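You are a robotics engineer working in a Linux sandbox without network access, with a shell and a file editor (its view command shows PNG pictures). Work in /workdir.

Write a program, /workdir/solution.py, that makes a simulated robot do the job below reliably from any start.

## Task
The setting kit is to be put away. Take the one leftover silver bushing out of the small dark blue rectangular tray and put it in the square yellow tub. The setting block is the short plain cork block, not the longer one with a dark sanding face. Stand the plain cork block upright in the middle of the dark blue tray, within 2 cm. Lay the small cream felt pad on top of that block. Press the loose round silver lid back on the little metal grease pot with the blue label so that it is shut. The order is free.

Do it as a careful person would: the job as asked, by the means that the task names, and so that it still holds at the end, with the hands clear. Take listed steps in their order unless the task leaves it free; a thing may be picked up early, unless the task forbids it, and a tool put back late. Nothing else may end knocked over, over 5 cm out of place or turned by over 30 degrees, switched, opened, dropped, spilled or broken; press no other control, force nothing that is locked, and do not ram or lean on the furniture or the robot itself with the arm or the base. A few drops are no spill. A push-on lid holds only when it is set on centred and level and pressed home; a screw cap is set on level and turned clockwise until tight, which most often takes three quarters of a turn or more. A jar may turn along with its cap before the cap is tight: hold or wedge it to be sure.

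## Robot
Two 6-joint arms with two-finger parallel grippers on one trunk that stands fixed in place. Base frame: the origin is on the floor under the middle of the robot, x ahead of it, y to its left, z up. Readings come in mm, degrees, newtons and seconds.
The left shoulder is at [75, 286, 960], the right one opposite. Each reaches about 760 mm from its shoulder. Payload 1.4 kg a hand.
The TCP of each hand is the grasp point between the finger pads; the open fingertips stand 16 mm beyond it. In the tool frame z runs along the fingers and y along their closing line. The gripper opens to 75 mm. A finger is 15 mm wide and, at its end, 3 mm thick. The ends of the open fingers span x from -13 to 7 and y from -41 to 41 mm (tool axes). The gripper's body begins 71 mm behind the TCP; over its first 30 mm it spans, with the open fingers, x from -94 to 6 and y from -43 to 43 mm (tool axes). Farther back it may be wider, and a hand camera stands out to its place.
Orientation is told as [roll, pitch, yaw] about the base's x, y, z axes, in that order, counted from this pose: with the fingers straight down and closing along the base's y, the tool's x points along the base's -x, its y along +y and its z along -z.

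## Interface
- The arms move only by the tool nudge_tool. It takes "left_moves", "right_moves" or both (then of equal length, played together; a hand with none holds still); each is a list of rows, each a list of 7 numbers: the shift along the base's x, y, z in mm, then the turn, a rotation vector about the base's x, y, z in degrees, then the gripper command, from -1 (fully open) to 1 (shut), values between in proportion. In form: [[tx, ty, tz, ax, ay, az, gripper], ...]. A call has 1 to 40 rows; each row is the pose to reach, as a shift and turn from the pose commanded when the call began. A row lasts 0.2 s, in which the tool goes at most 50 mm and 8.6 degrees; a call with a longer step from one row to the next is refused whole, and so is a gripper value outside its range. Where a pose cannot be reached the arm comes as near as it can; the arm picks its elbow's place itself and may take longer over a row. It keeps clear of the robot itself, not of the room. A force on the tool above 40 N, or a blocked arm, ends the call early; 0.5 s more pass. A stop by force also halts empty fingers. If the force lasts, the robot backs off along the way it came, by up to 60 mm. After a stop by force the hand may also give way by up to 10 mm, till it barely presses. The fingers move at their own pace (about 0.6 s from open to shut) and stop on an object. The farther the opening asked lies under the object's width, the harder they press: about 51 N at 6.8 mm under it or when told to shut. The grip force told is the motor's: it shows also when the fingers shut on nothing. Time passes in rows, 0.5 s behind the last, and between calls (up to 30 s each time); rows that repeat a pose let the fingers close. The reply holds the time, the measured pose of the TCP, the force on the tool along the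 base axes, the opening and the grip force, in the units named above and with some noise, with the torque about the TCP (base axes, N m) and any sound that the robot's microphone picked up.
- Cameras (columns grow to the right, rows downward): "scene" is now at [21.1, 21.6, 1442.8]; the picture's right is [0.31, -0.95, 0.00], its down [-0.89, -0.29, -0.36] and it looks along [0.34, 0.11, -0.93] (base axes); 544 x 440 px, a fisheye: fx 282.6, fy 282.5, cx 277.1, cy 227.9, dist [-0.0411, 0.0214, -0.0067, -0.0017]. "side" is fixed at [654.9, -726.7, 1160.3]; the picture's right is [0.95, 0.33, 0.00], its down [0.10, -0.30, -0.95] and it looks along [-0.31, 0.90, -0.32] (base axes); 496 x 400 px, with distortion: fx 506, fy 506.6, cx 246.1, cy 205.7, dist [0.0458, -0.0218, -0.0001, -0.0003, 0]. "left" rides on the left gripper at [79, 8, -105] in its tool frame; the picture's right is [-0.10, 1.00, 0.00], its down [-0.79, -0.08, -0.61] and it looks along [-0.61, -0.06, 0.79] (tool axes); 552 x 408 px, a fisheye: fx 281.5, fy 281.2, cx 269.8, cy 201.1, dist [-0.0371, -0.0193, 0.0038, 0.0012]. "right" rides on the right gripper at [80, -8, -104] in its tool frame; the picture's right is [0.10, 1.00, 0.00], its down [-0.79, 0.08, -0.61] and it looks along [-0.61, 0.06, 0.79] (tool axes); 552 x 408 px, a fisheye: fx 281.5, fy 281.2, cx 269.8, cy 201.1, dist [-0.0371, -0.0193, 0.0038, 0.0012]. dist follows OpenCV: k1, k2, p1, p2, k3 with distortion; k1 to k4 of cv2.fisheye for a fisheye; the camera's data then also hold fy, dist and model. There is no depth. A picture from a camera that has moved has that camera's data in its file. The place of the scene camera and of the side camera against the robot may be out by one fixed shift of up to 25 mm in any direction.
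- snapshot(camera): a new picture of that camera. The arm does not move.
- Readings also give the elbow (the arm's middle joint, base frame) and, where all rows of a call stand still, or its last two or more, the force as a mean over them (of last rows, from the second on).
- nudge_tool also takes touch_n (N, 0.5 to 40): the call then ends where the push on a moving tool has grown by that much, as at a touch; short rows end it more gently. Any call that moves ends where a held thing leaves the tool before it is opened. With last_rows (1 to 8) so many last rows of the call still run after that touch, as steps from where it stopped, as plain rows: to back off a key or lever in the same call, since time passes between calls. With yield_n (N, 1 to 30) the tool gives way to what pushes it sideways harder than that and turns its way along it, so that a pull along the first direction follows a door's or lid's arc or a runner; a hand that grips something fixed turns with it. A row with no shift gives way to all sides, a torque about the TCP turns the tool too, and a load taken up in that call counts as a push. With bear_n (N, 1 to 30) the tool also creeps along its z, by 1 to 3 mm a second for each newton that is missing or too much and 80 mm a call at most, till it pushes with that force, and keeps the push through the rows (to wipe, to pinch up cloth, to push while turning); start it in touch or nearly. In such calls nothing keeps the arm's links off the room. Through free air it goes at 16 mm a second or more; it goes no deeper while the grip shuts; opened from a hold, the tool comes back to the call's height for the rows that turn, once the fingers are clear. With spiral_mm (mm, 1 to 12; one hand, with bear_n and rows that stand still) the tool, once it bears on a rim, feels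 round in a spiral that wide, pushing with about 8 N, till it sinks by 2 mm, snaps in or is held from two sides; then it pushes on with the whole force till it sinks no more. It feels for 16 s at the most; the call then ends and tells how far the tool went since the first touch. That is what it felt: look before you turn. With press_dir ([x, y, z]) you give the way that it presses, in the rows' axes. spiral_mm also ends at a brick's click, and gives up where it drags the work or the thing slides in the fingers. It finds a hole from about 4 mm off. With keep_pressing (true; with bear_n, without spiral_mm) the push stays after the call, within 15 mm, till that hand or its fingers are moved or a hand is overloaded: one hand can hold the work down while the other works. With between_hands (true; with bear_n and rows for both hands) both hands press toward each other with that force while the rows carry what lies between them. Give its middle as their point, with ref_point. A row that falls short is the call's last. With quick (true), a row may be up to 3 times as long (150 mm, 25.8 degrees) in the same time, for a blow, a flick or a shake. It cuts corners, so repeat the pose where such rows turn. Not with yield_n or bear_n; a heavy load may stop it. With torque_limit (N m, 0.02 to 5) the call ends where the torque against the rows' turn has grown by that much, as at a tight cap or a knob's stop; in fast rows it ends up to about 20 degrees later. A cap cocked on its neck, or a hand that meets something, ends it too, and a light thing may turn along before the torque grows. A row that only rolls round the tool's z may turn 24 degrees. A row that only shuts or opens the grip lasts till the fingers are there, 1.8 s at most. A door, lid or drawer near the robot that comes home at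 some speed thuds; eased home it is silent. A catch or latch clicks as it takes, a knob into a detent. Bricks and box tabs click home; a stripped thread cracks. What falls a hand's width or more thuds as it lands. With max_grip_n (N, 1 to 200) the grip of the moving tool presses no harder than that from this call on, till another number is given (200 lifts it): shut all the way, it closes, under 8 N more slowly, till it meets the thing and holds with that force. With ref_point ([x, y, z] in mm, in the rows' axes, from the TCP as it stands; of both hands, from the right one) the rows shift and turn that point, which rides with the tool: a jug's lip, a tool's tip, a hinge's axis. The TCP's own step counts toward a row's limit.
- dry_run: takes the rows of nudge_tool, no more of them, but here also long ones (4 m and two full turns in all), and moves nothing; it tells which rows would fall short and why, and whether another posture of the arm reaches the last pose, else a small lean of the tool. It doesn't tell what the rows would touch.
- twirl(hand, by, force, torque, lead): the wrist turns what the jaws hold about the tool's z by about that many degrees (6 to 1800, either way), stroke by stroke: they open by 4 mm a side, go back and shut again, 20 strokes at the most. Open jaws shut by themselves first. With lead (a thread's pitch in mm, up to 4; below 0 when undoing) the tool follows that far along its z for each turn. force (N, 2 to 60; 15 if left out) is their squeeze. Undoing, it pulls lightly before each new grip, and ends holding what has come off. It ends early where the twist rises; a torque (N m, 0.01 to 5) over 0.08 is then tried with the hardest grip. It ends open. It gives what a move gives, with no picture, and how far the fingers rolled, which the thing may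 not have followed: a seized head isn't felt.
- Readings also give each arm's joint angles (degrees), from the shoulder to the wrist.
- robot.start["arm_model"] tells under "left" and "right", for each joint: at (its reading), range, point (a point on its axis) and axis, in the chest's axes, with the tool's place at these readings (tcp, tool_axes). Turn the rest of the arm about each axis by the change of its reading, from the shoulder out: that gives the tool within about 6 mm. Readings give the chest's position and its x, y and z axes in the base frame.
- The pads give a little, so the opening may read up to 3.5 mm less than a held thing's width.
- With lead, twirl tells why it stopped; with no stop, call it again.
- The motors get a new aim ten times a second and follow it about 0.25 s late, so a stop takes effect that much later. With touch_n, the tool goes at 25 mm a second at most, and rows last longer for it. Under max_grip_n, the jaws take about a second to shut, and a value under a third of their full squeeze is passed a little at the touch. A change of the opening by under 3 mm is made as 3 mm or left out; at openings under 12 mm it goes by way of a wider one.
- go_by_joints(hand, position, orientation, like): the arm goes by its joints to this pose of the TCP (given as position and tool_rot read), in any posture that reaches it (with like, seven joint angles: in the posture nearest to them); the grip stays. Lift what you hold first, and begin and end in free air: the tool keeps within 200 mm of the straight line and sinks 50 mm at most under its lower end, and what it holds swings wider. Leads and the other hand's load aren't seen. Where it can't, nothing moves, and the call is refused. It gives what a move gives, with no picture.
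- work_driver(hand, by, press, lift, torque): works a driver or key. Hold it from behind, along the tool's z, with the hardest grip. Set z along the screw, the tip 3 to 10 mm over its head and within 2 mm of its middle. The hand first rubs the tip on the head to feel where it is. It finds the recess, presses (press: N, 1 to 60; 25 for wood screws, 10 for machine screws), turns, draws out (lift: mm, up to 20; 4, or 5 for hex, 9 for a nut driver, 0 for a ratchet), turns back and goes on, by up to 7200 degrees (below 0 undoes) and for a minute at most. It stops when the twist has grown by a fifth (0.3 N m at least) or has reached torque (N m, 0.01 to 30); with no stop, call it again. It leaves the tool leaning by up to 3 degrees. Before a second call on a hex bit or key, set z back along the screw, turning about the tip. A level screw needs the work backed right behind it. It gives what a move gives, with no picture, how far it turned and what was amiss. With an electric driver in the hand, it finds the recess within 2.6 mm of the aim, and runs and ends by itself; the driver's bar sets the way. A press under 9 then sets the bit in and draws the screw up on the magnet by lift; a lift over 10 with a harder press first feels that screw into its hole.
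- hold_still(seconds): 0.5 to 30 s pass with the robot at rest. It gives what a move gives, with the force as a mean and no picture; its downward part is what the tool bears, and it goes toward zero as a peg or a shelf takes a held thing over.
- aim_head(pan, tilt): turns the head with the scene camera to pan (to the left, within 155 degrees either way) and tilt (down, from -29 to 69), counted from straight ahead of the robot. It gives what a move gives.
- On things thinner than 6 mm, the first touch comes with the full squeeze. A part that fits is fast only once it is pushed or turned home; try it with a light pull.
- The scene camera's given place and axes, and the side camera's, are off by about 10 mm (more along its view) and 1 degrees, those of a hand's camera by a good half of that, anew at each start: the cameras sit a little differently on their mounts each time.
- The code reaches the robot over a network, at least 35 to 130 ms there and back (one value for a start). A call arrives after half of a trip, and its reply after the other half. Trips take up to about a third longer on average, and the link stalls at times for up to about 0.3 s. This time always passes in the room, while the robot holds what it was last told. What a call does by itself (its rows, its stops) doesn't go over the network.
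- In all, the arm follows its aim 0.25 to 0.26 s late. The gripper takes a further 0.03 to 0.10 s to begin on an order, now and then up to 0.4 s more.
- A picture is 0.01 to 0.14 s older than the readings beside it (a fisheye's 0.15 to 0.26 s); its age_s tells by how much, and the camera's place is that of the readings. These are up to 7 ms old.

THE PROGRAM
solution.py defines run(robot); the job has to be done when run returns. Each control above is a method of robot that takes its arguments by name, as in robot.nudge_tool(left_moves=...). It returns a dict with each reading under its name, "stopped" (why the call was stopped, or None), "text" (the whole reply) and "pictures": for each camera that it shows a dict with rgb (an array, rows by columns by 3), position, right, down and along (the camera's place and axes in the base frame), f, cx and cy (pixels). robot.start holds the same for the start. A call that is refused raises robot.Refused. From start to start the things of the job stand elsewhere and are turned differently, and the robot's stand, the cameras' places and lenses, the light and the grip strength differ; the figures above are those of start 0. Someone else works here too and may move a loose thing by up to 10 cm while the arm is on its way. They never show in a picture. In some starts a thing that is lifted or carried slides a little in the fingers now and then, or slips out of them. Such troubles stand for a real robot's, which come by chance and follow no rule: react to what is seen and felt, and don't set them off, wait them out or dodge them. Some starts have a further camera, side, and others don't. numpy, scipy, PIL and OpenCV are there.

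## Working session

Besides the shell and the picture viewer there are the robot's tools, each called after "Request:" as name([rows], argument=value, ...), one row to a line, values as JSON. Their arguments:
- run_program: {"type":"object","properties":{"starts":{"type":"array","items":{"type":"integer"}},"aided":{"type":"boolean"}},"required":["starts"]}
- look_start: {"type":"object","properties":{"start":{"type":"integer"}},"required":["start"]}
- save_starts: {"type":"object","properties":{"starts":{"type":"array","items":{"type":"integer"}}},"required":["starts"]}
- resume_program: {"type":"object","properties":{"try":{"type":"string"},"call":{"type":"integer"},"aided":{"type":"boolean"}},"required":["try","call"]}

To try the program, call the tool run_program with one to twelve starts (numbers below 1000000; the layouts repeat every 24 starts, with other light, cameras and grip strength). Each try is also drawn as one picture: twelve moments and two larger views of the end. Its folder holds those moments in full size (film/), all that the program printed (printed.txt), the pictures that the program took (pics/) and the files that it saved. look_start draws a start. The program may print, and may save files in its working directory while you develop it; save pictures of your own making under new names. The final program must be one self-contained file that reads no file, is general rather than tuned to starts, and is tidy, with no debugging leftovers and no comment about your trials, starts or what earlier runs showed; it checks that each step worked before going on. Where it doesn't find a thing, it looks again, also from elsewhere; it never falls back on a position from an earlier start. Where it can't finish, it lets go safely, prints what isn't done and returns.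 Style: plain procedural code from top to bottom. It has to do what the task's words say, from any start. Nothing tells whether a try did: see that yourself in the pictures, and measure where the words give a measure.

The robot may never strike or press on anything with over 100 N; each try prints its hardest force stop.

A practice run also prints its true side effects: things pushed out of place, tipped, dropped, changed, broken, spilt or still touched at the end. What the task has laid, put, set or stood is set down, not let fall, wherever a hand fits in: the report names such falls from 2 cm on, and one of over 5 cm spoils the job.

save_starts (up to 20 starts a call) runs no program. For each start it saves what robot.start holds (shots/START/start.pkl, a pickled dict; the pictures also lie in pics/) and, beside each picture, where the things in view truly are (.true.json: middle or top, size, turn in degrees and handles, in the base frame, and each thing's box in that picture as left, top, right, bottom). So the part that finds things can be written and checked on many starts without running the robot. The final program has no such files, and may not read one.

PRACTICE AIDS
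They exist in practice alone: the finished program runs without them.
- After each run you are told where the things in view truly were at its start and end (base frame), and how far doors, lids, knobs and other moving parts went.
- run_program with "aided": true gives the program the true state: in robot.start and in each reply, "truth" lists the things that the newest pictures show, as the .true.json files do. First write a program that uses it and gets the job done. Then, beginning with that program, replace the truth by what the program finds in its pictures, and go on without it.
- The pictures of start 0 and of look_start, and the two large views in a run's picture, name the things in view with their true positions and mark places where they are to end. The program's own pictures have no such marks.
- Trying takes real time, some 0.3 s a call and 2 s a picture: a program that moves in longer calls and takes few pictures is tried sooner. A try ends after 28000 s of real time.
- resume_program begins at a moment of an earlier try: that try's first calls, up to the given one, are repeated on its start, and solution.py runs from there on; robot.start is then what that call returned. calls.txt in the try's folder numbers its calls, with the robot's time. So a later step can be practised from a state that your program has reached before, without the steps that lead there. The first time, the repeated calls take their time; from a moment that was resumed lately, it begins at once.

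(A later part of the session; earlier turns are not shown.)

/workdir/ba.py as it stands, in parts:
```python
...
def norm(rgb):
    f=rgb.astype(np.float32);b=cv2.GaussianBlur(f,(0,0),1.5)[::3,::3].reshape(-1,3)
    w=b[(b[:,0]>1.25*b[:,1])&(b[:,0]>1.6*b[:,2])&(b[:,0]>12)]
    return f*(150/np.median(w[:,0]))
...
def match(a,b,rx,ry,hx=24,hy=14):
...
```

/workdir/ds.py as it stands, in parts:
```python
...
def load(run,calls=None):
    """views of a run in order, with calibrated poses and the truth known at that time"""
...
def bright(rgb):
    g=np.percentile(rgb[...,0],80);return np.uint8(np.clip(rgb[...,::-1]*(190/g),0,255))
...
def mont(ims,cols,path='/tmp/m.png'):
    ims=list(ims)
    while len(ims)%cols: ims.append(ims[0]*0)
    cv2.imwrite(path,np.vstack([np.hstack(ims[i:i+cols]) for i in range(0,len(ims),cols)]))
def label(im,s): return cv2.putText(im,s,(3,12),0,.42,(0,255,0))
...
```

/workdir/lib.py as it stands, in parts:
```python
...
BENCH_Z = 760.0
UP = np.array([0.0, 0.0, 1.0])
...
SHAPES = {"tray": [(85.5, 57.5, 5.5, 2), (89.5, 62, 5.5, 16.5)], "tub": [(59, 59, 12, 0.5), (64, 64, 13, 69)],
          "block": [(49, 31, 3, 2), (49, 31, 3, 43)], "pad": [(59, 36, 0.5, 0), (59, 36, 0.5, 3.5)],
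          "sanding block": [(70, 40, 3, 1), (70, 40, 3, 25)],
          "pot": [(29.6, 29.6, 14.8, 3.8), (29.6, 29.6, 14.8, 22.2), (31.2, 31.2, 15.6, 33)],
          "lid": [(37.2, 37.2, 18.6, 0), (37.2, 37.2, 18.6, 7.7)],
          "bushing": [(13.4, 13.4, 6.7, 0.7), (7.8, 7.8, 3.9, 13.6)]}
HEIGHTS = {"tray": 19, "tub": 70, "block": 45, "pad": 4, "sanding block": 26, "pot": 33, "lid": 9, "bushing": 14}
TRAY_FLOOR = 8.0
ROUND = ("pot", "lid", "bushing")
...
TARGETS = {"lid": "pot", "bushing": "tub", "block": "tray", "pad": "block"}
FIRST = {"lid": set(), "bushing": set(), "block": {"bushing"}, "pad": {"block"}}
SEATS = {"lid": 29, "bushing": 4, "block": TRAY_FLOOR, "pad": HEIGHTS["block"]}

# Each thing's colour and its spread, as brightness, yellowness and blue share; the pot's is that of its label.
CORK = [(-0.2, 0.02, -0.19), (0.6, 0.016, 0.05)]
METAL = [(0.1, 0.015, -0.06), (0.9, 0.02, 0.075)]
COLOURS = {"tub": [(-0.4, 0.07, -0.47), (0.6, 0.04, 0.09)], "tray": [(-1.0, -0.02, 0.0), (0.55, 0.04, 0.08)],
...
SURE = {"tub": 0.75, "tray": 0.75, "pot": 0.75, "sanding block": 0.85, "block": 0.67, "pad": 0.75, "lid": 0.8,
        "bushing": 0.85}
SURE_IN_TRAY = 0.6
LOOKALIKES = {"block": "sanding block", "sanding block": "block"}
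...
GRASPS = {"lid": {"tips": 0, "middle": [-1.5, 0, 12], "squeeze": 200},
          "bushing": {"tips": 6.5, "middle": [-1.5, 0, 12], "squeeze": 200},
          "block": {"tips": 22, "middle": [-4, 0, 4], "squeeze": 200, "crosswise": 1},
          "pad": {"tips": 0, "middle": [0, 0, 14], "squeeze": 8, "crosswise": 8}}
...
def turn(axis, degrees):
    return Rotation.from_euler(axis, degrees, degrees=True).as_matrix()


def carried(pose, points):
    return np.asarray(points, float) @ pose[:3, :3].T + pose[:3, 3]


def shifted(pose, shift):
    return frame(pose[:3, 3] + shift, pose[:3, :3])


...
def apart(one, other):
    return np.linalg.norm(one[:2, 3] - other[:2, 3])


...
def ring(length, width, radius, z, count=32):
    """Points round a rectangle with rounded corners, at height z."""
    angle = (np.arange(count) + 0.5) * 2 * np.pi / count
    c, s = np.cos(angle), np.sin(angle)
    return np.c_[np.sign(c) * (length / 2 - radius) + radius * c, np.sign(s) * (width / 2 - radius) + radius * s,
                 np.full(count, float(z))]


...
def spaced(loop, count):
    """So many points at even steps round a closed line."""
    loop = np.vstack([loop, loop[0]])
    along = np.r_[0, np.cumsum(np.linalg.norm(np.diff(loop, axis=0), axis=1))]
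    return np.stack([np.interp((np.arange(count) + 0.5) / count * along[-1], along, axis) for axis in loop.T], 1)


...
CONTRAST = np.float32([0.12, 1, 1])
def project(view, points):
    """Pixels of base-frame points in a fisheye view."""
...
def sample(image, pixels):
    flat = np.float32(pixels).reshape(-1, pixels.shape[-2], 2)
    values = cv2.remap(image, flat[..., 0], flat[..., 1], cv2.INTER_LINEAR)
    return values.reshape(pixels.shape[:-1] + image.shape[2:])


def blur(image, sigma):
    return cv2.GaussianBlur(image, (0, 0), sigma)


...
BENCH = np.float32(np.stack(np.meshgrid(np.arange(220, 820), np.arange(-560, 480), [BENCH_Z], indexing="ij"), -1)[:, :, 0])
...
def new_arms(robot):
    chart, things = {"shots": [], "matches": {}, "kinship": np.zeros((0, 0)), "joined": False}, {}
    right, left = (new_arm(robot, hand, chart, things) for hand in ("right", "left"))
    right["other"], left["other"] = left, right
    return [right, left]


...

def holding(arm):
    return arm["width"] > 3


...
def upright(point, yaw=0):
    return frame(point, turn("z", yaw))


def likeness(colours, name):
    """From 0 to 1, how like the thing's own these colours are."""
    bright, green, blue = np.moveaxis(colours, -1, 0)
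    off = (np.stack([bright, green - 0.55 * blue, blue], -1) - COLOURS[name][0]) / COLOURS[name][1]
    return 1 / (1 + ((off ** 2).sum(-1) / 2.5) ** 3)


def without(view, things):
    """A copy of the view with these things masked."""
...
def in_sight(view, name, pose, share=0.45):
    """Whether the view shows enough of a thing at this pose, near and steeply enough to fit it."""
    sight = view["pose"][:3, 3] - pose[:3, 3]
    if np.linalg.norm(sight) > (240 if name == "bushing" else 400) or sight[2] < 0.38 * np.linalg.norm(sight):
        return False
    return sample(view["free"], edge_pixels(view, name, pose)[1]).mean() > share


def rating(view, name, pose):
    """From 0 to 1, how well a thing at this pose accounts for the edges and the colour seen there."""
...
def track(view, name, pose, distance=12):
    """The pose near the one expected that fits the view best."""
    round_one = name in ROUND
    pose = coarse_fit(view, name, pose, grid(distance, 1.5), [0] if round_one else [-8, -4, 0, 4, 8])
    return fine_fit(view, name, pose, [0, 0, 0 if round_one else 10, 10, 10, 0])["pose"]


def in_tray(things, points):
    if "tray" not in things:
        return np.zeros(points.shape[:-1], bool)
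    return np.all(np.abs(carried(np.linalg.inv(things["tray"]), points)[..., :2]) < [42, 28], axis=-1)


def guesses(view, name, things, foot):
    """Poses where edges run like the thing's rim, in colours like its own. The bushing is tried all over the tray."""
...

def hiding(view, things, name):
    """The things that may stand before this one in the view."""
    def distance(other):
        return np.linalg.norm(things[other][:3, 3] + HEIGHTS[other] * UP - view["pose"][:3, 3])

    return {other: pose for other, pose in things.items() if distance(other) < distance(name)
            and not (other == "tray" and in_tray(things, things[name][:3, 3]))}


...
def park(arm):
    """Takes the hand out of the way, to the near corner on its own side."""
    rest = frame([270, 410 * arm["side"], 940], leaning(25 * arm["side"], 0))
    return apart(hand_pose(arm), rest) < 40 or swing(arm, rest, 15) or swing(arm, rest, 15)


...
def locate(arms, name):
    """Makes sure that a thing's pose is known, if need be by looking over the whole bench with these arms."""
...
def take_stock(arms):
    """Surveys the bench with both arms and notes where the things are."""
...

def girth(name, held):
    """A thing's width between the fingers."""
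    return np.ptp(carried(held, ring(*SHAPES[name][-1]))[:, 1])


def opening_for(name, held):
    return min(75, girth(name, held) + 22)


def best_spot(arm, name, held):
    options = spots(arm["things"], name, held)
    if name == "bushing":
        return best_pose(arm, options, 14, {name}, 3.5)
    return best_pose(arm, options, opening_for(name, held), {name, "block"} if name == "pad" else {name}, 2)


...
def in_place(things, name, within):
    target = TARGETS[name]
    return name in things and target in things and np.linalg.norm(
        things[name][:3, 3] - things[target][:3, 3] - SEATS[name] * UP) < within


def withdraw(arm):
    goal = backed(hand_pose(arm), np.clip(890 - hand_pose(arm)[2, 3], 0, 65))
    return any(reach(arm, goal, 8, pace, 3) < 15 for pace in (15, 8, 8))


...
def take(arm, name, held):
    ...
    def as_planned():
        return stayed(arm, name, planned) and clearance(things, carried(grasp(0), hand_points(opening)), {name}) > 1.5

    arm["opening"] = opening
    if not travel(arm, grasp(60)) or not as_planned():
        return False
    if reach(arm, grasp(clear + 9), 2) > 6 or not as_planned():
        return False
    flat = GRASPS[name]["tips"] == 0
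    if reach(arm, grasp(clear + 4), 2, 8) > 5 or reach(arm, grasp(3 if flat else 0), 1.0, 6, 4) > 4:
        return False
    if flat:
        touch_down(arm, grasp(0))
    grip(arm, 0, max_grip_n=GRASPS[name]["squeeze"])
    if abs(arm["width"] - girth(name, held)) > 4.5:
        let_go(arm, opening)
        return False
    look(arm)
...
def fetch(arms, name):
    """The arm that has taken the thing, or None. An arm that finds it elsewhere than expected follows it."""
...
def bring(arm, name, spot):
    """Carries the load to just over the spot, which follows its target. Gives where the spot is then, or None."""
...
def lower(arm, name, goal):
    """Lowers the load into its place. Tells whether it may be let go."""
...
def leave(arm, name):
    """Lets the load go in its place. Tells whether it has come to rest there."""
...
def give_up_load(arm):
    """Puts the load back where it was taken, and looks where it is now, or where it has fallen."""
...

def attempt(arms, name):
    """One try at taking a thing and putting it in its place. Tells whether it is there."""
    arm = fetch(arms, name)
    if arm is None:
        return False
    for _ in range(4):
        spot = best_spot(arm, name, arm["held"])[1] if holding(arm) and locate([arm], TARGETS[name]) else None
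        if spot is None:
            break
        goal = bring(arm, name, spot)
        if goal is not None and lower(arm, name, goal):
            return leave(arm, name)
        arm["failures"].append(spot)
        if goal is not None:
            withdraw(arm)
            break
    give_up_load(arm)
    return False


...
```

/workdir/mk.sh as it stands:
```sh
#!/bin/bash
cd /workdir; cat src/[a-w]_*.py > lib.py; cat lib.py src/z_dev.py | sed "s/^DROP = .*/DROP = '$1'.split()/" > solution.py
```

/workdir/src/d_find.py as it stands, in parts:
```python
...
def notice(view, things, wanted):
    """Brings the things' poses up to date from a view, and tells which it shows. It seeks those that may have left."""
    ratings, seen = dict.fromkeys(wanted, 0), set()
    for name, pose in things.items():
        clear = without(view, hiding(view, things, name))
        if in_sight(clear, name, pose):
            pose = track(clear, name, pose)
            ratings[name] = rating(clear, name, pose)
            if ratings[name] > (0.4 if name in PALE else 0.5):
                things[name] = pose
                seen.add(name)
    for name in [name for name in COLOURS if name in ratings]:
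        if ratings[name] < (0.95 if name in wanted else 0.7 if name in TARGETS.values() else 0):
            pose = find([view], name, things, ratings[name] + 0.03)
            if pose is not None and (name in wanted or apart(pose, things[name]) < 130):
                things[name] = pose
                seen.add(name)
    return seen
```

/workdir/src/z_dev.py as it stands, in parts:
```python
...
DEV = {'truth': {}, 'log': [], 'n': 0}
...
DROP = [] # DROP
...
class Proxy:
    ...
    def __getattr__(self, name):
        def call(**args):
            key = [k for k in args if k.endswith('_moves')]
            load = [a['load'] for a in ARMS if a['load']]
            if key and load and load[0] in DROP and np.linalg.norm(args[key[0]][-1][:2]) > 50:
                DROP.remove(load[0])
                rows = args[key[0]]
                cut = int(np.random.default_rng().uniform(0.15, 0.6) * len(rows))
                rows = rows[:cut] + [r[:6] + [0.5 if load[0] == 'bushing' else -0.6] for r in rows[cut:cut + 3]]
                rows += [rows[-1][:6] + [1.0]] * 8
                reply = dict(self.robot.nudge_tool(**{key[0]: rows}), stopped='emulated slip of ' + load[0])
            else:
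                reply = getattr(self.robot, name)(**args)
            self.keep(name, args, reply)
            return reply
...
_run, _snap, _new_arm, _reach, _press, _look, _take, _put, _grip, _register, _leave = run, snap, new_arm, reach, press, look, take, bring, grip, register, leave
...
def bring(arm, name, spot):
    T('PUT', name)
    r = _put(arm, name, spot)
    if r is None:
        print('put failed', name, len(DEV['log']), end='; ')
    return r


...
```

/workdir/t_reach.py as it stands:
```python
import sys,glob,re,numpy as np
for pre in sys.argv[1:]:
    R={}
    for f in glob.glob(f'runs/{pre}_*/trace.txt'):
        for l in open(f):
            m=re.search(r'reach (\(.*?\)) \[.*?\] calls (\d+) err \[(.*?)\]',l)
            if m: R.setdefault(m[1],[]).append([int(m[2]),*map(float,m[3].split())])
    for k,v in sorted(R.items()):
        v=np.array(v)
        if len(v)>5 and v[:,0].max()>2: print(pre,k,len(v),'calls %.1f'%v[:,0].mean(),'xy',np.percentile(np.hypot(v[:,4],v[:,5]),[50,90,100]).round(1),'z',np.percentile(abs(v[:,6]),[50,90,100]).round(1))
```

```bash
cd /workdir; export OMP_NUM_THREADS=1; awk '$1>=122 && $1<=180' runs/017_start51/trace.txt | cut -c1-210; python t_reach.py 017
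```

```text
 122    look ('pad',) ['block', 'pad', 'tray', 'tub'] 
 123    reach (2,) [ 564. -156.  790.] calls 1 err [-0.1  0.3 -0.1  1.1 -0.   0. ] F [ 0.2 -0.6  1. ] w 58.0 
 124    look ('pad',) ['block', 'pad', 'tub'] 
 125    reach (2, 8) [ 563. -156.  785.] calls 1 err [ 0.1  0.5  0.  -1.5 -0.6 -1.2] F [ 3.5  0.8 -0.6] w 58.0 
 128    reach (1.0, 6, 4) [ 563. -156.  780.] calls 3 err [-0.2 -0.   0.1  0.1  0.3  0.4] F [-5.9 -1.   0.2] w 58.0 
 129    reach (1.0, 6, 1) [ 563. -156.  776.] calls 1 err [ 0.1 -0.2 -0.2  0.3 -0.2  3.1] F [-5.7 -0.9  2. ] w 58.0 
 130    press 5 err [-0.1 -0.  -0.2 -0.4 -0.2  2.4] F [-4.7 -0.4  4.9] 
 131    press 1.5 err [-0.1 -0.1 -0.2 -0.1  0.2  3. ] F [3.7 1.4 2.3] 
 132    grip 0 w 34.6 err [-0.2 -0.1 -0.2 -0.5 -0.1  2.9] 
 133    look () ['block', 'pad', 'tub'] 
 134    reach (8, 12) [ 562. -156.  809.] calls 1 err [-0.1  0.5  0.1 -1.  -0.1 -4.6] F [ 0.3 -0.4 -2.6] w 34.6 
 134 PUT pad
 135    reach (10,) [ 561. -156.  884.] calls 1 err [  0.1  -0.3  -0.1   1.4   0.8 -22.7] F [-7.5 -2.2 -2.3] w 4.9 ['stopped in row 7 (right hand): the held thing left the tool; the commanded pose is now the me
 135 PUT pad
 136    reach (10,) [ 563. -155.  884.] calls 1 err [ 0.1 -0.3  0.   1.8 -0.2  3.9] F [6.5 1.7 1. ] w 0.0 
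 137    grip 61 w 60.8 err [ 0.1 -0.2  0.   0.9 -0.1  3.2] 
 137 ROUND pad [ 564.5 -155.5  887.9]
 139    look ('pad',) ['block', 'pad', 'sanding block', 'tray', 'tub'] 
 139 TAKE pad right
 142    reach (4.0,) [ 562. -155.  837.] calls 2 err [-0.  -0.2  0.2  1.5  0.7 -1. ] F [-7.  -1.3 -0.5] w 58.0 
 143    look ('pad',) ['block', 'pad', 'tray', 'tub'] 
 145    reach (2,) [ 562. -155.  790.] calls 2 err [ 0.3  0.1 -0.1  0.4  0.5  0.2] F [2.1 0.9 1.6] w 58.0 
 146    look ('pad',) ['block', 'pad', 'tray', 'tub'] 
 148    reach (2, 8) [ 561. -155.  785.] calls 2 err [-0.  -0.   0.1 -0.3  0.2 -0.1] F [-2.6 -0.8 -0.5] w 58.0 
 152    reach (1.0, 6, 4) [ 561. -155.  780.] calls 4 err [ 0.2 -0.1  0.1  0.7 -0.4 -0.6] F [-1.  -0.2  0.6] w 58.0 
 153    reach (1.0, 6, 1) [ 561. -155.  776.] calls 1 err [ 0.1 -0.1  0.2  0.2  0.4  3. ] F [5.  0.8 3. ] w 58.0 
 154    press 5 err [-0.2 -0.1  0.2 -0.2  0.1  2.5] F [-3.3 -1.1  3.4] 
 155    press 1.5 err [-0.1 -0.1  0.2  0.2  0.4  3.1] F [ 2.9  0.8 -0.3] 
 156    grip 0 w 34.6 err [-0.2 -0.2  0.2  0.2 -0.   3. ] 
 157    look () ['block', 'pad', 'tray', 'tub'] 
 158    reach (8, 12) [ 561. -155.  809.] calls 1 err [-0.1  0.2 -0.  -0.4  0.2 -3.3] F [-3.   0.  -2.5] w 34.6 
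 158 PUT pad
 159    reach (10,) [ 561. -155.  884.] calls 1 err [ 0.  -0.1  0.1  1.3  0.9  1.4] F [-0.4 -0.2 -2.3] w 34.6 
 160 PUT pad
 162    grip 61 w 60.6 err [ 0.2 -0.2  0.2  0.7 -0.8  1.7] 
 162 ROUND pad [482.  -31.5 895.8]
 164    look ('pad',) ['block', 'lid', 'tray'] 
 166    look ('pad',) ['block', 'lid'] {'lid': array([ 2. , -1.7, -0. ]), 'block': array([ 6. ,  9.6, -0. ])}
 168    look ('pad',) ['block'] {'block': array([-6.5, -7.9,  0. ])}
 170    look ('pad',) ['block', 'lid', 'tray', 'tub'] {'block': array([ 0.1, -2.1,  0. ])}
 172    look ('pad',) ['block', 'lid', 'tray'] {'block': array([-17. ,   2.9,  -0. ])}
 174    look ('pad',) ['lid', 'tray'] {'tray': array([5.4, 0.9, 0. ]), 'lid': array([ 1.2, -2.3, -0. ])}
 176    look ('pad',) ['tub'] 
 178    look ('pad',) ['tray'] {'tray': array([-4.7,  0.3, -0. ])}
 180    reach (10,) [ 535. -240.  875.] calls 1 err [-0.  -0.2 -0.2 -0.1 -0.8 -0.2] F [-0.2 -0.6  1.9] w 60.6 
017 (0.7, 4, 6) 9 calls 3.0 xy [0.4 0.9 2. ] z [0.2 0.5 1.1]
017 (1.0, 6, 4) 37 calls 2.6 xy [0.6 1.5 2.3] z [0.6 1.1 2.7]
017 (2, 12) 35 calls 2.0 xy [0.7 1.3 2. ] z [0.7 1.5 5.7]
017 (2, 8) 37 calls 1.7 xy [0.8 1.5 1.8] z [0.9 1.3 1.5]
017 (2,) 38 calls 1.3 xy [0.6 1.5 2.1] z [0.6 1.3 2.3]
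017 (3, 8, 3) 18 calls 1.2 xy [0.5 1.5 1.9] z [1.1 2.3 2.5]
017 (4.0,) 57 calls 1.1 xy [0.8 1.4 2.2] z [0.9 2.5 3.1]
```

View /workdir/runs/017_start51/film.png

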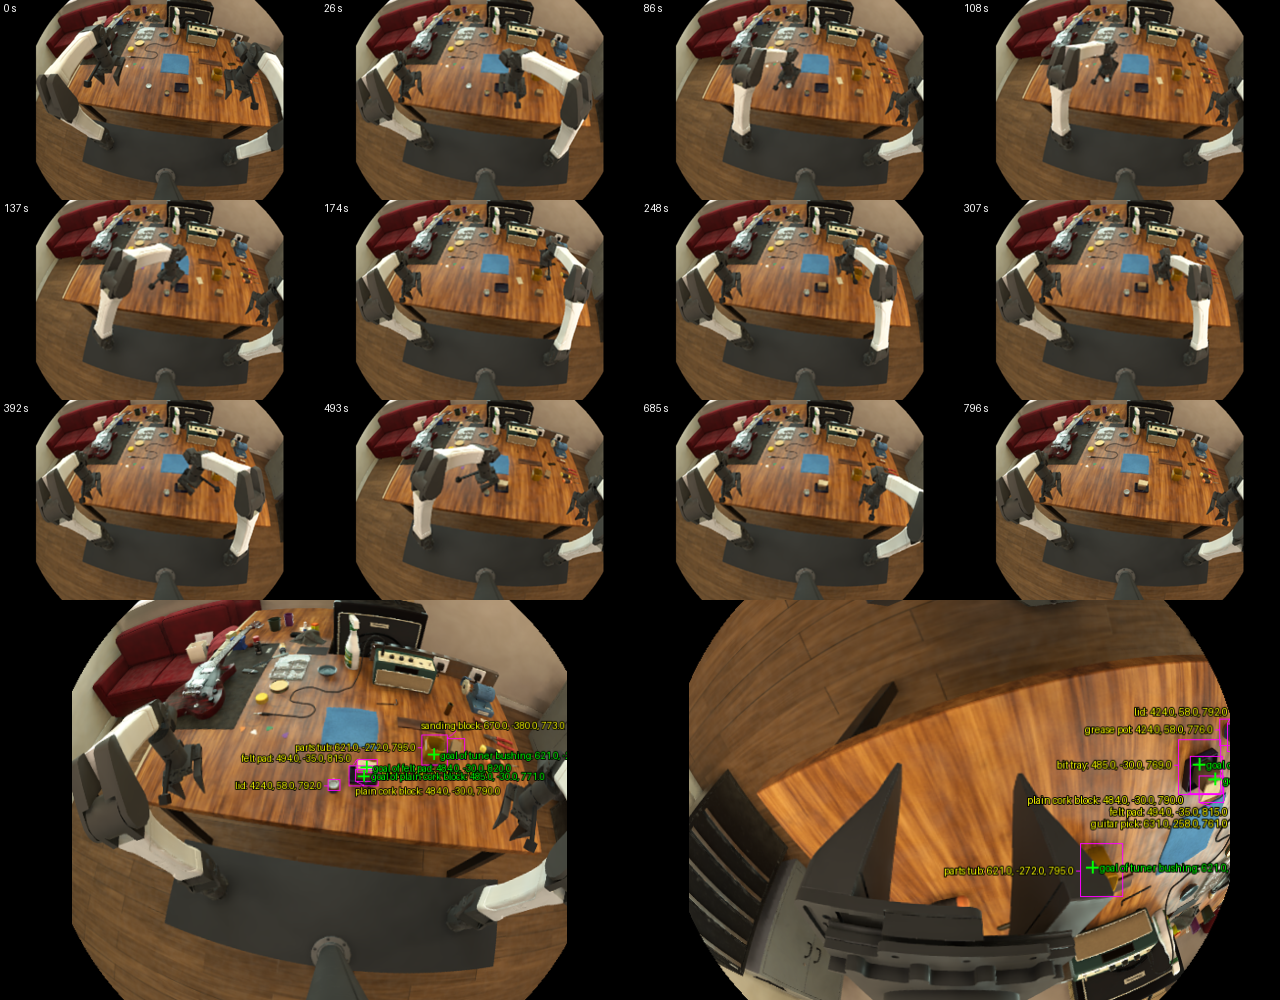

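```bash
cd /workdir; export OMP_NUM_THREADS=1; grep "load\|PUT" runs/017_start51/trace.txt | cut -c1-120; cat t_slide.py; python - <<'E'
import pickle,numpy as np
from ds import *
V=load('017_start51',[133,157,139,164]);ims=[]
for v in V: ims.append(label(bright(v['rgb']),str(v['call'])))
mont(ims,2)
L=pickle.load(open('runs/017_start51/log.pkl','rb'))['log']
for i in (132,134,135,156,158,159,160): r=L[i][2];print(i,r['time'],r['right_grip_force'],r['right_gripper_width'],r['right_position'],len(L[i][1].get('right_moves',[])))
E
```

```text
  44 PUT lid
  47    load [ 0.1 -0.8 -0.  -0.4 -0.1  0.7] support 0.92 shown 0.75 miss 0.25
  49    load [ 0.  -1.6 -0.  -1.2 -0.1  1.9] support 0.92 shown 0.76 miss 0.22
  77 PUT bushing
  81    load [-0.   0.2  0.   3.2 -0.5 -5.3] support 0.60 shown 0.41 miss 0.36
  83    load [ 0.  -0.3 -0.  -2.6 -0.2  3.4] support 0.88 shown 0.42 miss 0.28
 101 PUT block
 106    load [-0.   8.8 -0.   5.  -0.3  3.1] support 0.98 shown 0.64 miss 0.27
 112    load [-0.1 -6.   0.   2.3 -0.5  2.9] support 1.00 shown 0.67 miss 0.25
 134 PUT pad
 135 PUT pad
 158 PUT pad
 160 PUT pad
import sys
from ds import *
for d in sorted(sum([glob.glob(f'runs/{r}_*/log.pkl') for r in sys.argv[1:]],[])):
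    L=pickle.load(open(d,'rb'))['log'];prev={};out=[];tilts={}
    for i,l in enumerate(L):
        if 'left_position' not in l[2]: continue
        for h,(load,held,op) in zip(('left','right'),l[3]):
            if not load: prev.pop(h,None);continue
            t=[t for t in l[2].get('truth') or [] if t['name']==NM[load]]
            if not t: continue
            tool=read_pose(l[2],h);c=carried(np.linalg.inv(tool),t[0]['centre']);tilt=t[0]['tilt']
            tilts[load]=max(tilts.get(load,0),tilt)
            if h in prev:
                c0,tool0,t0,i0=prev[h]
                if abs(c[2]-c0[2])>2.8 or abs(tilt-t0)>4: out.append(f"{load}[{i0}-{i}] {(c-c0).round().astype(int)} move {np.linalg.norm(tool[:3,3]-tool0[:3,3]):.0f} tilt {t0}>{tilt}")
            prev[h]=c,tool,tilt,i
    print(d[5:-8].replace('start',''),list(tilts.values()),'; '.join(out)[:330])
132 268.8 7.1 34.6 [563.0, -155.5, 774.2] 4
134 271.7 6.9 34.6 [562.1, -155.6, 799.7] 10
135 274.5 0.1 4.9 [563.8, -154.9, 856.9] 11
156 310.3 7.1 34.6 [561.8, -155.0, 774.3] 4
158 313.2 7.1 34.6 [561.5, -154.7, 801.0] 10
159 316.0 7.4 34.6 [563.3, -153.8, 880.9] 11
160 320.8 0.1 21.8 [487.7, -42.9, 889.6] 22
```

View /tmp/m.png

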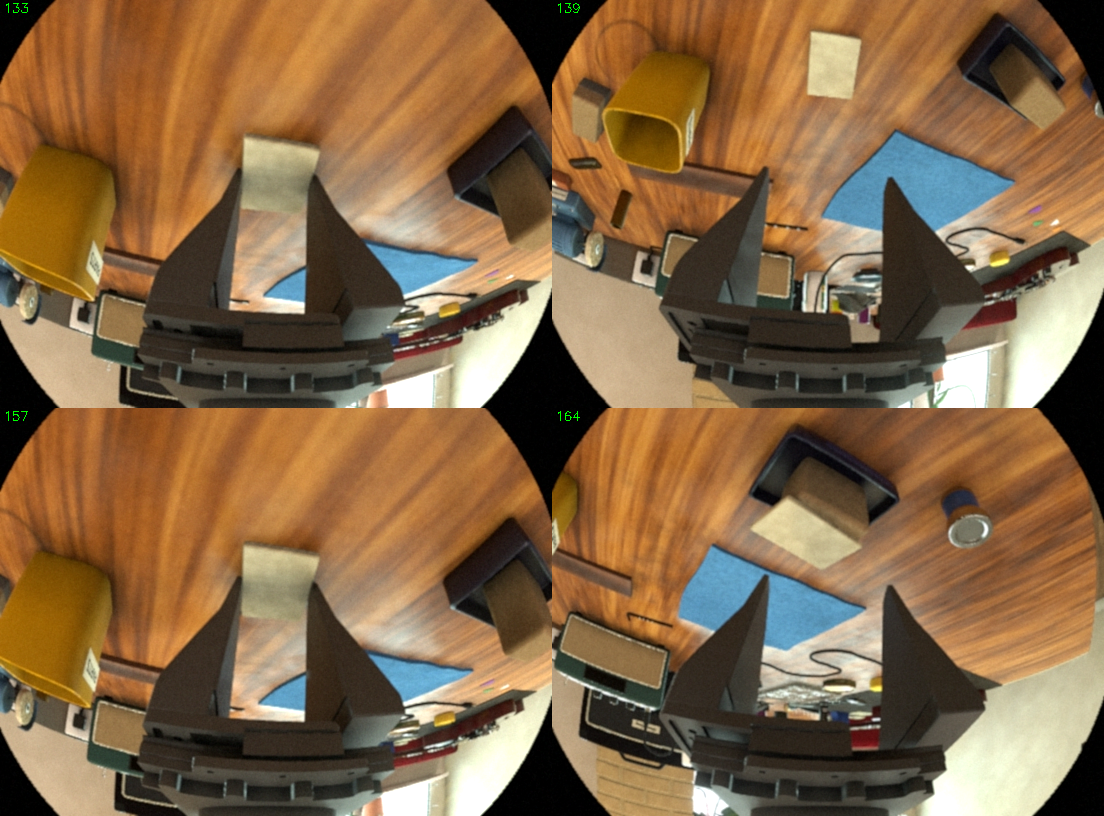

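```bash
cd /workdir; export OMP_NUM_THREADS=1; python t_slide.py 012 013 015 016 017 | cut -c1-260
```

```text
012_15 [1, 19, 2, 1] lid[56-57] [ 2 -1  4] move 4 tilt 1>1; bushing[73-74] [ 2 -7 -5] move 305 tilt 2>18; block[93-94] [-4  7  8] move 273 tilt 1>2
012_16 [1, 6, 4, 2] block[100-101] [ 1 -7  5] move 190 tilt 0>4
012_18 [1, 15, 1, 1] bushing[73-74] [2 7 0] move 224 tilt 0>15; pad[130-131] [ 3 -1 -3] move 282 tilt 1>0
012_19 [1, 11, 1, 1] lid[36-37] [2 3 4] move 154 tilt 1>1; bushing[68-69] [ 5  6 -1] move 275 tilt 0>11
012_20 [1, 5, 1, 1] bushing[71-72] [-2  0 -2] move 136 tilt 0>5
012_21 [0, 21, 1, 1] bushing[66-67] [1 5 1] move 269 tilt 0>20
012_24 [1, 15, 1, 2] bushing[82-83] [1 1 0] move 234 tilt 1>14
012_25 [1, 15, 0, 1] bushing[76-77] [-2  4  3] move 236 tilt 1>15
013_1014 [1, 30, 1, 1] bushing[74-75] [-1 -2 -5] move 317 tilt 0>30
013_2015 [1, 0, 1, 1] bushing[68-69] [-11  -2   3] move 366 tilt 0>0
013_3016 [180] lid[54-55] [-2  0 -2] move 7 tilt 2>26; lid[55-56] [-3  0 -4] move 6 tilt 26>34; lid[56-57] [ 6 -1  6] move 9 tilt 34>37; lid[74-75] [ 0  1 -2] move 7 tilt 37>54; lid[75-76] [-1 -1 -4] move 11 tilt 54>84; lid[76-77] [6 0 5] move 7 tilt 84>84; li
013_4017 [1, 16, 0, 1] bushing[66-67] [-3 -1 -3] move 195 tilt 1>16
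013_50018 [1, 16, 0, 1] bushing[70-71] [-4 -2  4] move 199 tilt 0>15; pad[124-125] [  6 -14  -3] move 238 tilt 1>1
013_60019 [1, 10, 1, 3] bushing[69-70] [5 6 0] move 275 tilt 0>10
013_700020 [1, 11, 1, 2] bushing[92-93] [11  6 -1] move 200 tilt 0>10; pad[148-149] [18 -3 -3] move 162 tilt 2>1
013_800021 [1, 11, 1, 2] bushing[79-80] [-1  0 -1] move 254 tilt 1>10; block[103-104] [ 2 -1  4] move 232 tilt 0>1
015_30 [1, 31, 2, 1] bushing[80-81] [ 0 -4 -6] move 315 tilt 0>30
015_31 [3, 15, 1, 1] bushing[82-83] [1 4 0] move 207 tilt 1>15
015_32 [1, 5, 1, 1] lid[41-42] [ 1 -1  3] move 192 tilt 1>0; bushing[74-75] [ 2  1 -4] move 276 tilt 1>5; block[104-105] [-4 -1  3] move 393 tilt 0>1
015_33 [2, 15, 2, 3] bushing[69-70] [-2  0 -4] move 191 tilt 0>15; block[94-95] [6 1 9] move 230 tilt 0>2
015_34 [1, 15, 1, 1] bushing[76-77] [-3 -2  1] move 278 tilt 1>15; block[106-107] [10 -1 -4] move 92 tilt 0>1
015_35 [1, 5, 1, 1] bushing[74-75] [-10   0   1] move 238 tilt 0>5
015_36 [1, 1, 22] pad[295-296] [20 -3 -3] move 173 tilt 0>0; pad[298-300] [ 1 18 -6] move 46 tilt 3>19; pad[300-302] [  4 -17   4] move 46 tilt 19>2; pad[305-307] [-3  0 -2] move 77 tilt 2>12; pad[307-309] [ 7 -4  3] move 155 tilt 12>18; pad[312-314] [ 0 -6 -1
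015_37 [1, 11, 0] bushing[78-79] [ 3  1 -4] move 115 tilt 1>11; block[131-132] [47  0 62] move 75 tilt 0>0; block[132-133] [-113 -175   82] move 302 tilt 0>0; block[133-134] [-30  -2 -41] move 49 tilt 0>0; block[136-138] [-19  -1 -17] move 25 tilt 0>0; block[1
015_38 [1, 20, 1, 1] bushing[74-75] [-2  4  0] move 265 tilt 0>20
016_36 [1, 9, 1, 2] bushing[81-82] [10  6 -6] move 206 tilt 4>8; pad[181-182] [ 7 -1 -5] move 96 tilt 2>2
016_37 [1, 11, 1, 1] bushing[71-72] [ 2  3 -3] move 116 tilt 0>10
016_39 [9, 20, 2] lid[95-96] [ 0  0 -1] move 3 tilt 4>9; lid[96-97] [-1 -1 -2] move 6 tilt 9>3; lid[97-98] [ 2 -1  6] move 8 tilt 3>3; bushing[115-116] [-7 -5 -5] move 308 tilt 0>20; block[139-141] [0 0 6] move 26 tilt 1>2
016_40 [1, 10, 1, 1] bushing[78-79] [ 3 11 -1] move 329 tilt 0>10
016_41 [3, 5, 2, 1] 
016_42 [1, 16, 0, 1] bushing[75-76] [3 6 1] move 226 tilt 0>15
016_43 [3, 11, 1, 1] bushing[71-72] [ 4  6 -1] move 273 tilt 1>11
016_44 [1, 5, 1, 1] bushing[83-84] [-1  1 -1] move 136 tilt 0>5
016_45 [1, 16, 1, 1] bushing[78-79] [1 5 1] move 270 tilt 0>15; block[109-110] [7 1 4] move 216 tilt 1>0
017_39 [7, 20, 1, 1] lid[56-57] [-1  0 -2] move 3 tilt 1>6; lid[58-59] [2 0 4] move 4 tilt 7>6; bushing[77-78] [-7 -4 -4] move 313 tilt 1>20
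017_46 [1, 25, 1, 1] bushing[69-70] [6 6 0] move 286 tilt 0>25
017_47 [1, 10, 3, 1] bushing[74-75] [-11  -3   2] move 368 tilt 0>10
017_48 [1, 15, 1, 0] bushing[79-80] [ 0  3 -1] move 234 tilt 0>14
017_49 [0, 11, 1, 1] bushing[71-72] [-2  3  3] move 234 tilt 0>10
017_50 [1, 15, 1, 1] bushing[69-70] [16  8  1] move 205 tilt 1>15
017_51 [1, 10, 1, 1] bushing[78-79] [-1 -2 -2] move 280 tilt 1>10; block[102-103] [2 4 6] move 247 tilt 1>1; pad[134-135] [26 -2 78] move 57 tilt 1>0; pad[135-136] [10  0 24] move 26 tilt 0>0; pad[159-160] [ 18 -12  59] move 134 tilt 0>0; pad[160-161] [-2 20  
017_52 [1, 21, 1, 0] bushing[77-78] [  6  -2 -11] move 336 tilt 1>19; pad[129-130] [ 7 15 -4] move 213 tilt 0>0
017_53 [1, 10, 0, 1] bushing[77-78] [-1  1 -1] move 251 tilt 1>9
```

```bash
cd /workdir; python - <<'E'
def sub(f,a,b):
    s=open(f).read();assert s.count(a)==1,(f,a,s.count(a));open(f,'w').write(s.replace(a,b))
s=open('src/d_find.py').read()
i=s.index('def in_tray(');j=s.index('def hiding(')
s=s[:i]+'''def guesses(view, name, base):
    """Poses on the bench, or on a base, where edges run like the thing's rim, in colours like its own."""
    if name == "bushing" and base is not None:
        return [base @ upright([x, y, 0]) for x in range(-30, 31, 12) for y in range(-18, 19, 12)]
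    (length, width, radius, top), foot = max(SHAPES[name]), BENCH_Z if base is None else base[2, 3]
    plane = BENCH[::2, ::2] + np.float32((foot + top - BENCH_Z) * UP)
    pixels, sight = project(view, plane), view["pose"][:3, 3] - plane
    free = sample(view["free"], pixels) * (np.linalg.norm(sight, axis=-1) < 420)
    flat = sample(view["smooth"], pixels)
    down, across = np.gradient(flat * CONTRAST, axis=(0, 1))
    edges = ((down + 1j * across) ** 2).sum(-1) * free
    edges /= np.maximum(np.abs(edges), 0.02 ** 2)
    colour = blur(likeness(flat, name) * free, width / (2 if name == "pot" else 7))
    colour = np.minimum(1, 0.1 + colour * (15 if name == "pot" else 1.6))
    if base is not None:
        colour *= np.linalg.norm(plane[..., :2] - base[:2, 3], axis=-1) < 30
    yaws, matches = range(0, 1 if name in ROUND else 90 if length == width else 180, 10), []
    for yaw in yaws:
        rim = spaced(ring(length, width, radius, 0), 96) @ turn("z", yaw).T @ [0.5, 0.5j, 0]
        along, mould = np.gradient(rim), np.zeros((61, 61), np.complex64)
        np.add.at(mould, (np.int32(30.5 + rim.real), np.int32(30.5 + rim.imag)), -np.conj(along / np.abs(along)) ** 2)
        matches.append(fftconvolve(edges, mould / 96, "same").real * colour)
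    merit = np.float32(np.max(matches, 0))
    peaks = np.argwhere((merit == cv2.dilate(merit, np.ones((11, 11)))) & (merit > 0.12))
    peaks = sorted(map(tuple, peaks), key=merit.__getitem__, reverse=True)[:4]
    return [upright([*plane[peak][:2], foot], yaws[np.argmax([match[peak] for match in matches])]) for peak in peaks]


def fits(view, name, base):
    poses = [track(view, name, guess, 6) for guess in guesses(view, name, base)]
    return [(rating(view, name, pose), pose) for pose in poses]


def levels(things, name):
    """Where a thing may stand, on the bench or on its base: the base's top, the things to mask, the rating needed."""
    others = {other: pose for other, pose in things.items() if other != name}
    base, height = BASES.get(name, (None, 0))
    if base not in others:
        return [(None, others, SURE[name])]
    aside = {other: pose for other, pose in others.items() if apart(pose, others[base]) > 30}
    return [(None, others, SURE[name]),
            (shifted(others[base], height * UP), aside, SURE_IN_TRAY if base == "tray" else SURE[name])]


def find(views, name, things, beaten=0):
    """The pose of a thing that fits one of the views best, or None. It has to beat a rating, and its lookalike."""
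    best, most = None, 0
    for base, masks, sure in levels(things, name):
        for view in [without(view, masks) for view in views]:
            found = [fit for fit in fits(view, name, base) if fit[0] > sure and in_sight(view, name, fit[1], 0.7)]
            rivals = fits(view, LOOKALIKES[name], base) if found and name in LOOKALIKES else []
            for score, pose in found:
                least = max([sure, beaten] + [rival for rival, at in rivals if apart(at, pose) < 60])
                merit = (score - least) / np.linalg.norm(view["pose"][:3, 3] - pose[:3, 3])
                if merit > most:
                    best, most = pose, merit
    return best


'''+s[j:]
s=s.replace('''and not (other == "tray" and in_tray(things, things[name][:3, 3]))}''','''and not (other == "tray" and apart(pose, things[name]) < 38)}''')
open('src/d_find.py','w').write(s)
sub('src/a_geo.py','''FIRST = {"lid": set(), "bushing": set(), "block": {"bushing"}, "pad": {"block"}}
''','')
sub('src/a_geo.py','''"pad": HEIGHTS["block"]}
''','''"pad": HEIGHTS["block"]}

# What a loose thing may be found on besides the bench, and how high.
BASES = {"lid": ("pot", 31), "bushing": ("tray", TRAY_FLOOR), "block": ("tray", TRAY_FLOOR), "pad": ("block", HEIGHTS["block"])}
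''')
sub('src/g_plan.py','''def girth(name, held):
    """A thing's width between the fingers."""
    return np.ptp(carried(held, ring(*SHAPES[name][-1]))[:, 1])


''','')
sub('src/c_cal.py','''def holding(arm):
    return arm["width"] > 3
''','''def girth(name, held):
    """A thing's width between the fingers."""
    return np.ptp(carried(held, ring(*SHAPES[name][-1]))[:, 1])


def holding(arm):
    return arm["width"] > girth(arm["load"], arm["held"]) - 4.5
''')
sub('src/h_job.py','''    flat = GRASPS[name]["tips"] == 0
''','''    flat = GRASPS[name]["tips"] == 0 and planned[2, 3] < BENCH_Z + 1
''')
s=open('src/h_job.py').read()
i=s.index('def attempt(')
s=s[:i]+'''def deliver(arm, name):
    """Puts the load in its place, or else back. Tells whether it has come to rest in its place."""
    for _ in range(4):
        spot = best_spot(arm, name, arm["held"])[1] if holding(arm) and locate([arm], TARGETS[name]) else None
        if spot is None:
            break
        goal = bring(arm, name, spot)
        if goal is not None and lower(arm, name, goal):
            return leave(arm, name)
        if holding(arm):
            arm["failures"].append(spot)
        if goal is not None:
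            withdraw(arm)
            break
    give_up_load(arm)
    return name in ("block", "pad") and in_place(arm["things"], name, 14)


def run(robot):
    arms = new_arms(robot)
    things, lifted, done, tries = arms[0]["things"], set(), set(), dict.fromkeys(TARGETS, 6)
    take_stock(arms)
    while True:
        if not in_place(things, "block", 30) and "pad" not in done:
            done.discard("block")
        waiting = {"block": "bushing" not in lifted or ("bushing" in things and things["bushing"][2, 3] > BENCH_Z + 1),
                   "pad": "block" not in done}
        name = next((name for name in TARGETS if name not in done and tries[name] > 0 and not waiting.get(name)), None)
        if name is None:
            break
        arm = fetch(arms, name)
        if arm is None:
            tries[name] -= 1 if name in things else 3
            continue
        tries[name] -= 1
        lifted.add(name)
        if deliver(arm, name):
            done.add(name)
    for arm in arms:
        park(arm)
    for name in TARGETS:
        if name not in done:
            print(f"not done: the {name} is not in its place at the {TARGETS[name]}")
'''
open('src/h_job.py','w').write(s)
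sub('src/z_dev.py','''            if key and load and load[0] in DROP and''','''            if key and load and load[0] + '@' in DROP and DEV.get('hover') and DEV['log'][-1][0] == 'snapshot':
                DROP.remove(load[0] + '@')
                rows = [[0] * 6 + [0.5 if load[0] == 'bushing' else -0.6]] * 3 + [[0] * 6 + [1.0]] * 8
                reply = dict(self.robot.nudge_tool(**{key[0]: rows}), stopped='emulated slip of ' + load[0])
            elif key and load and load[0] in DROP and''')
sub('src/z_dev.py','''    r = _put(arm, name, spot)
''','''    DEV['hover'] = True
    r = _put(arm, name, spot)
    DEV['hover'] = False
''')
sub('src/z_dev.py',''' and DEV.get('hover') and DEV['log'][-1][0] == 'snapshot':''',''' and DEV.get('hover') and DEV['log'][-1][0] == 'snapshot' and DEV['log'][-2][3] == DEV['log'][-1][3] and any(l[0] for l in DEV['log'][-2][3]):''')
E
./mk.sh; grep -n "in_tray\|FIRST" lib.py; export OMP_NUM_THREADS=1; python t_view.py 017_start51:{164,166,168,170}:pad; time (python t_all.py 0 > /tmp/a0 & python t_all.py 1 > /tmp/a1; wait); sort /tmp/a0 /tmp/a1 | grep -v "missing \(\[\]\|\['bushing'\]\) {}"; wc -l /tmp/a0 /tmp/a1
```

```text
017_start51:164:pad right {'tray': ([485.0, -31.0, 760.0], 1.0), 'lid': ([425.0, 56.0, 789.0], 1.0), 'pad': ([494.0, -35.0, 813.0], 0.88), 'block': ([484.0, -32.0, 768.0], 0.6)}
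017_start51:166:pad right {'lid': ([427.0, 55.0, 789.0], 1.0), 'pad': ([494.0, -36.0, 813.0], 0.96), 'block': ([490.0, -22.0, 768.0], 0.01)}
017_start51:168:pad right {'pad': ([494.0, -35.0, 813.0], 0.99), 'block': ([483.0, -30.0, 768.0], 0.58)}
017_start51:170:pad right {'tray': ([485.0, -30.0, 760.0], 1.0), 'pad': ([494.0, -36.0, 813.0], 0.78), 'block': ([483.0, -32.0, 768.0], 0.66), 'lid': ([425.0, 56.0, 789.0], 1.0), 'tub': ([620.0, -274.0, 760.0], 0.85)}
010_start8 missing ['bushing'] {'tray': 13} 15
012_start21 missing ['sanding block', 'bushing'] {} 15
013_start700020 missing ['bushing'] {'tub': 13, 'pad': 13} 17
016_start43 missing ['sanding block'] {} 15
016_start45 missing ['sanding block'] {'bushing': 7} 14
  32 /tmp/a0
  31 /tmp/a1
  63 total
real	8m19.217s
user	16m11.183s
sys	0m2.732s
```

```bash
cd /workdir; sed -i 's/if ratings\[name\] > (0.4 if name in PALE else 0.5):/if ratings[name] > (0.65 if name not in wanted else 0.4 if name in PALE else 0.5):/' src/d_find.py; ./mk.sh "lid@ pad@ block@ bushing@"; grep -n "^DROP\|0.65 if" solution.py
```

```text
656:            if ratings[name] > (0.65 if name not in wanted else 0.4 if name in PALE else 0.5):
1218:DROP = 'lid@ pad@ block@ bushing@'.split()
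```

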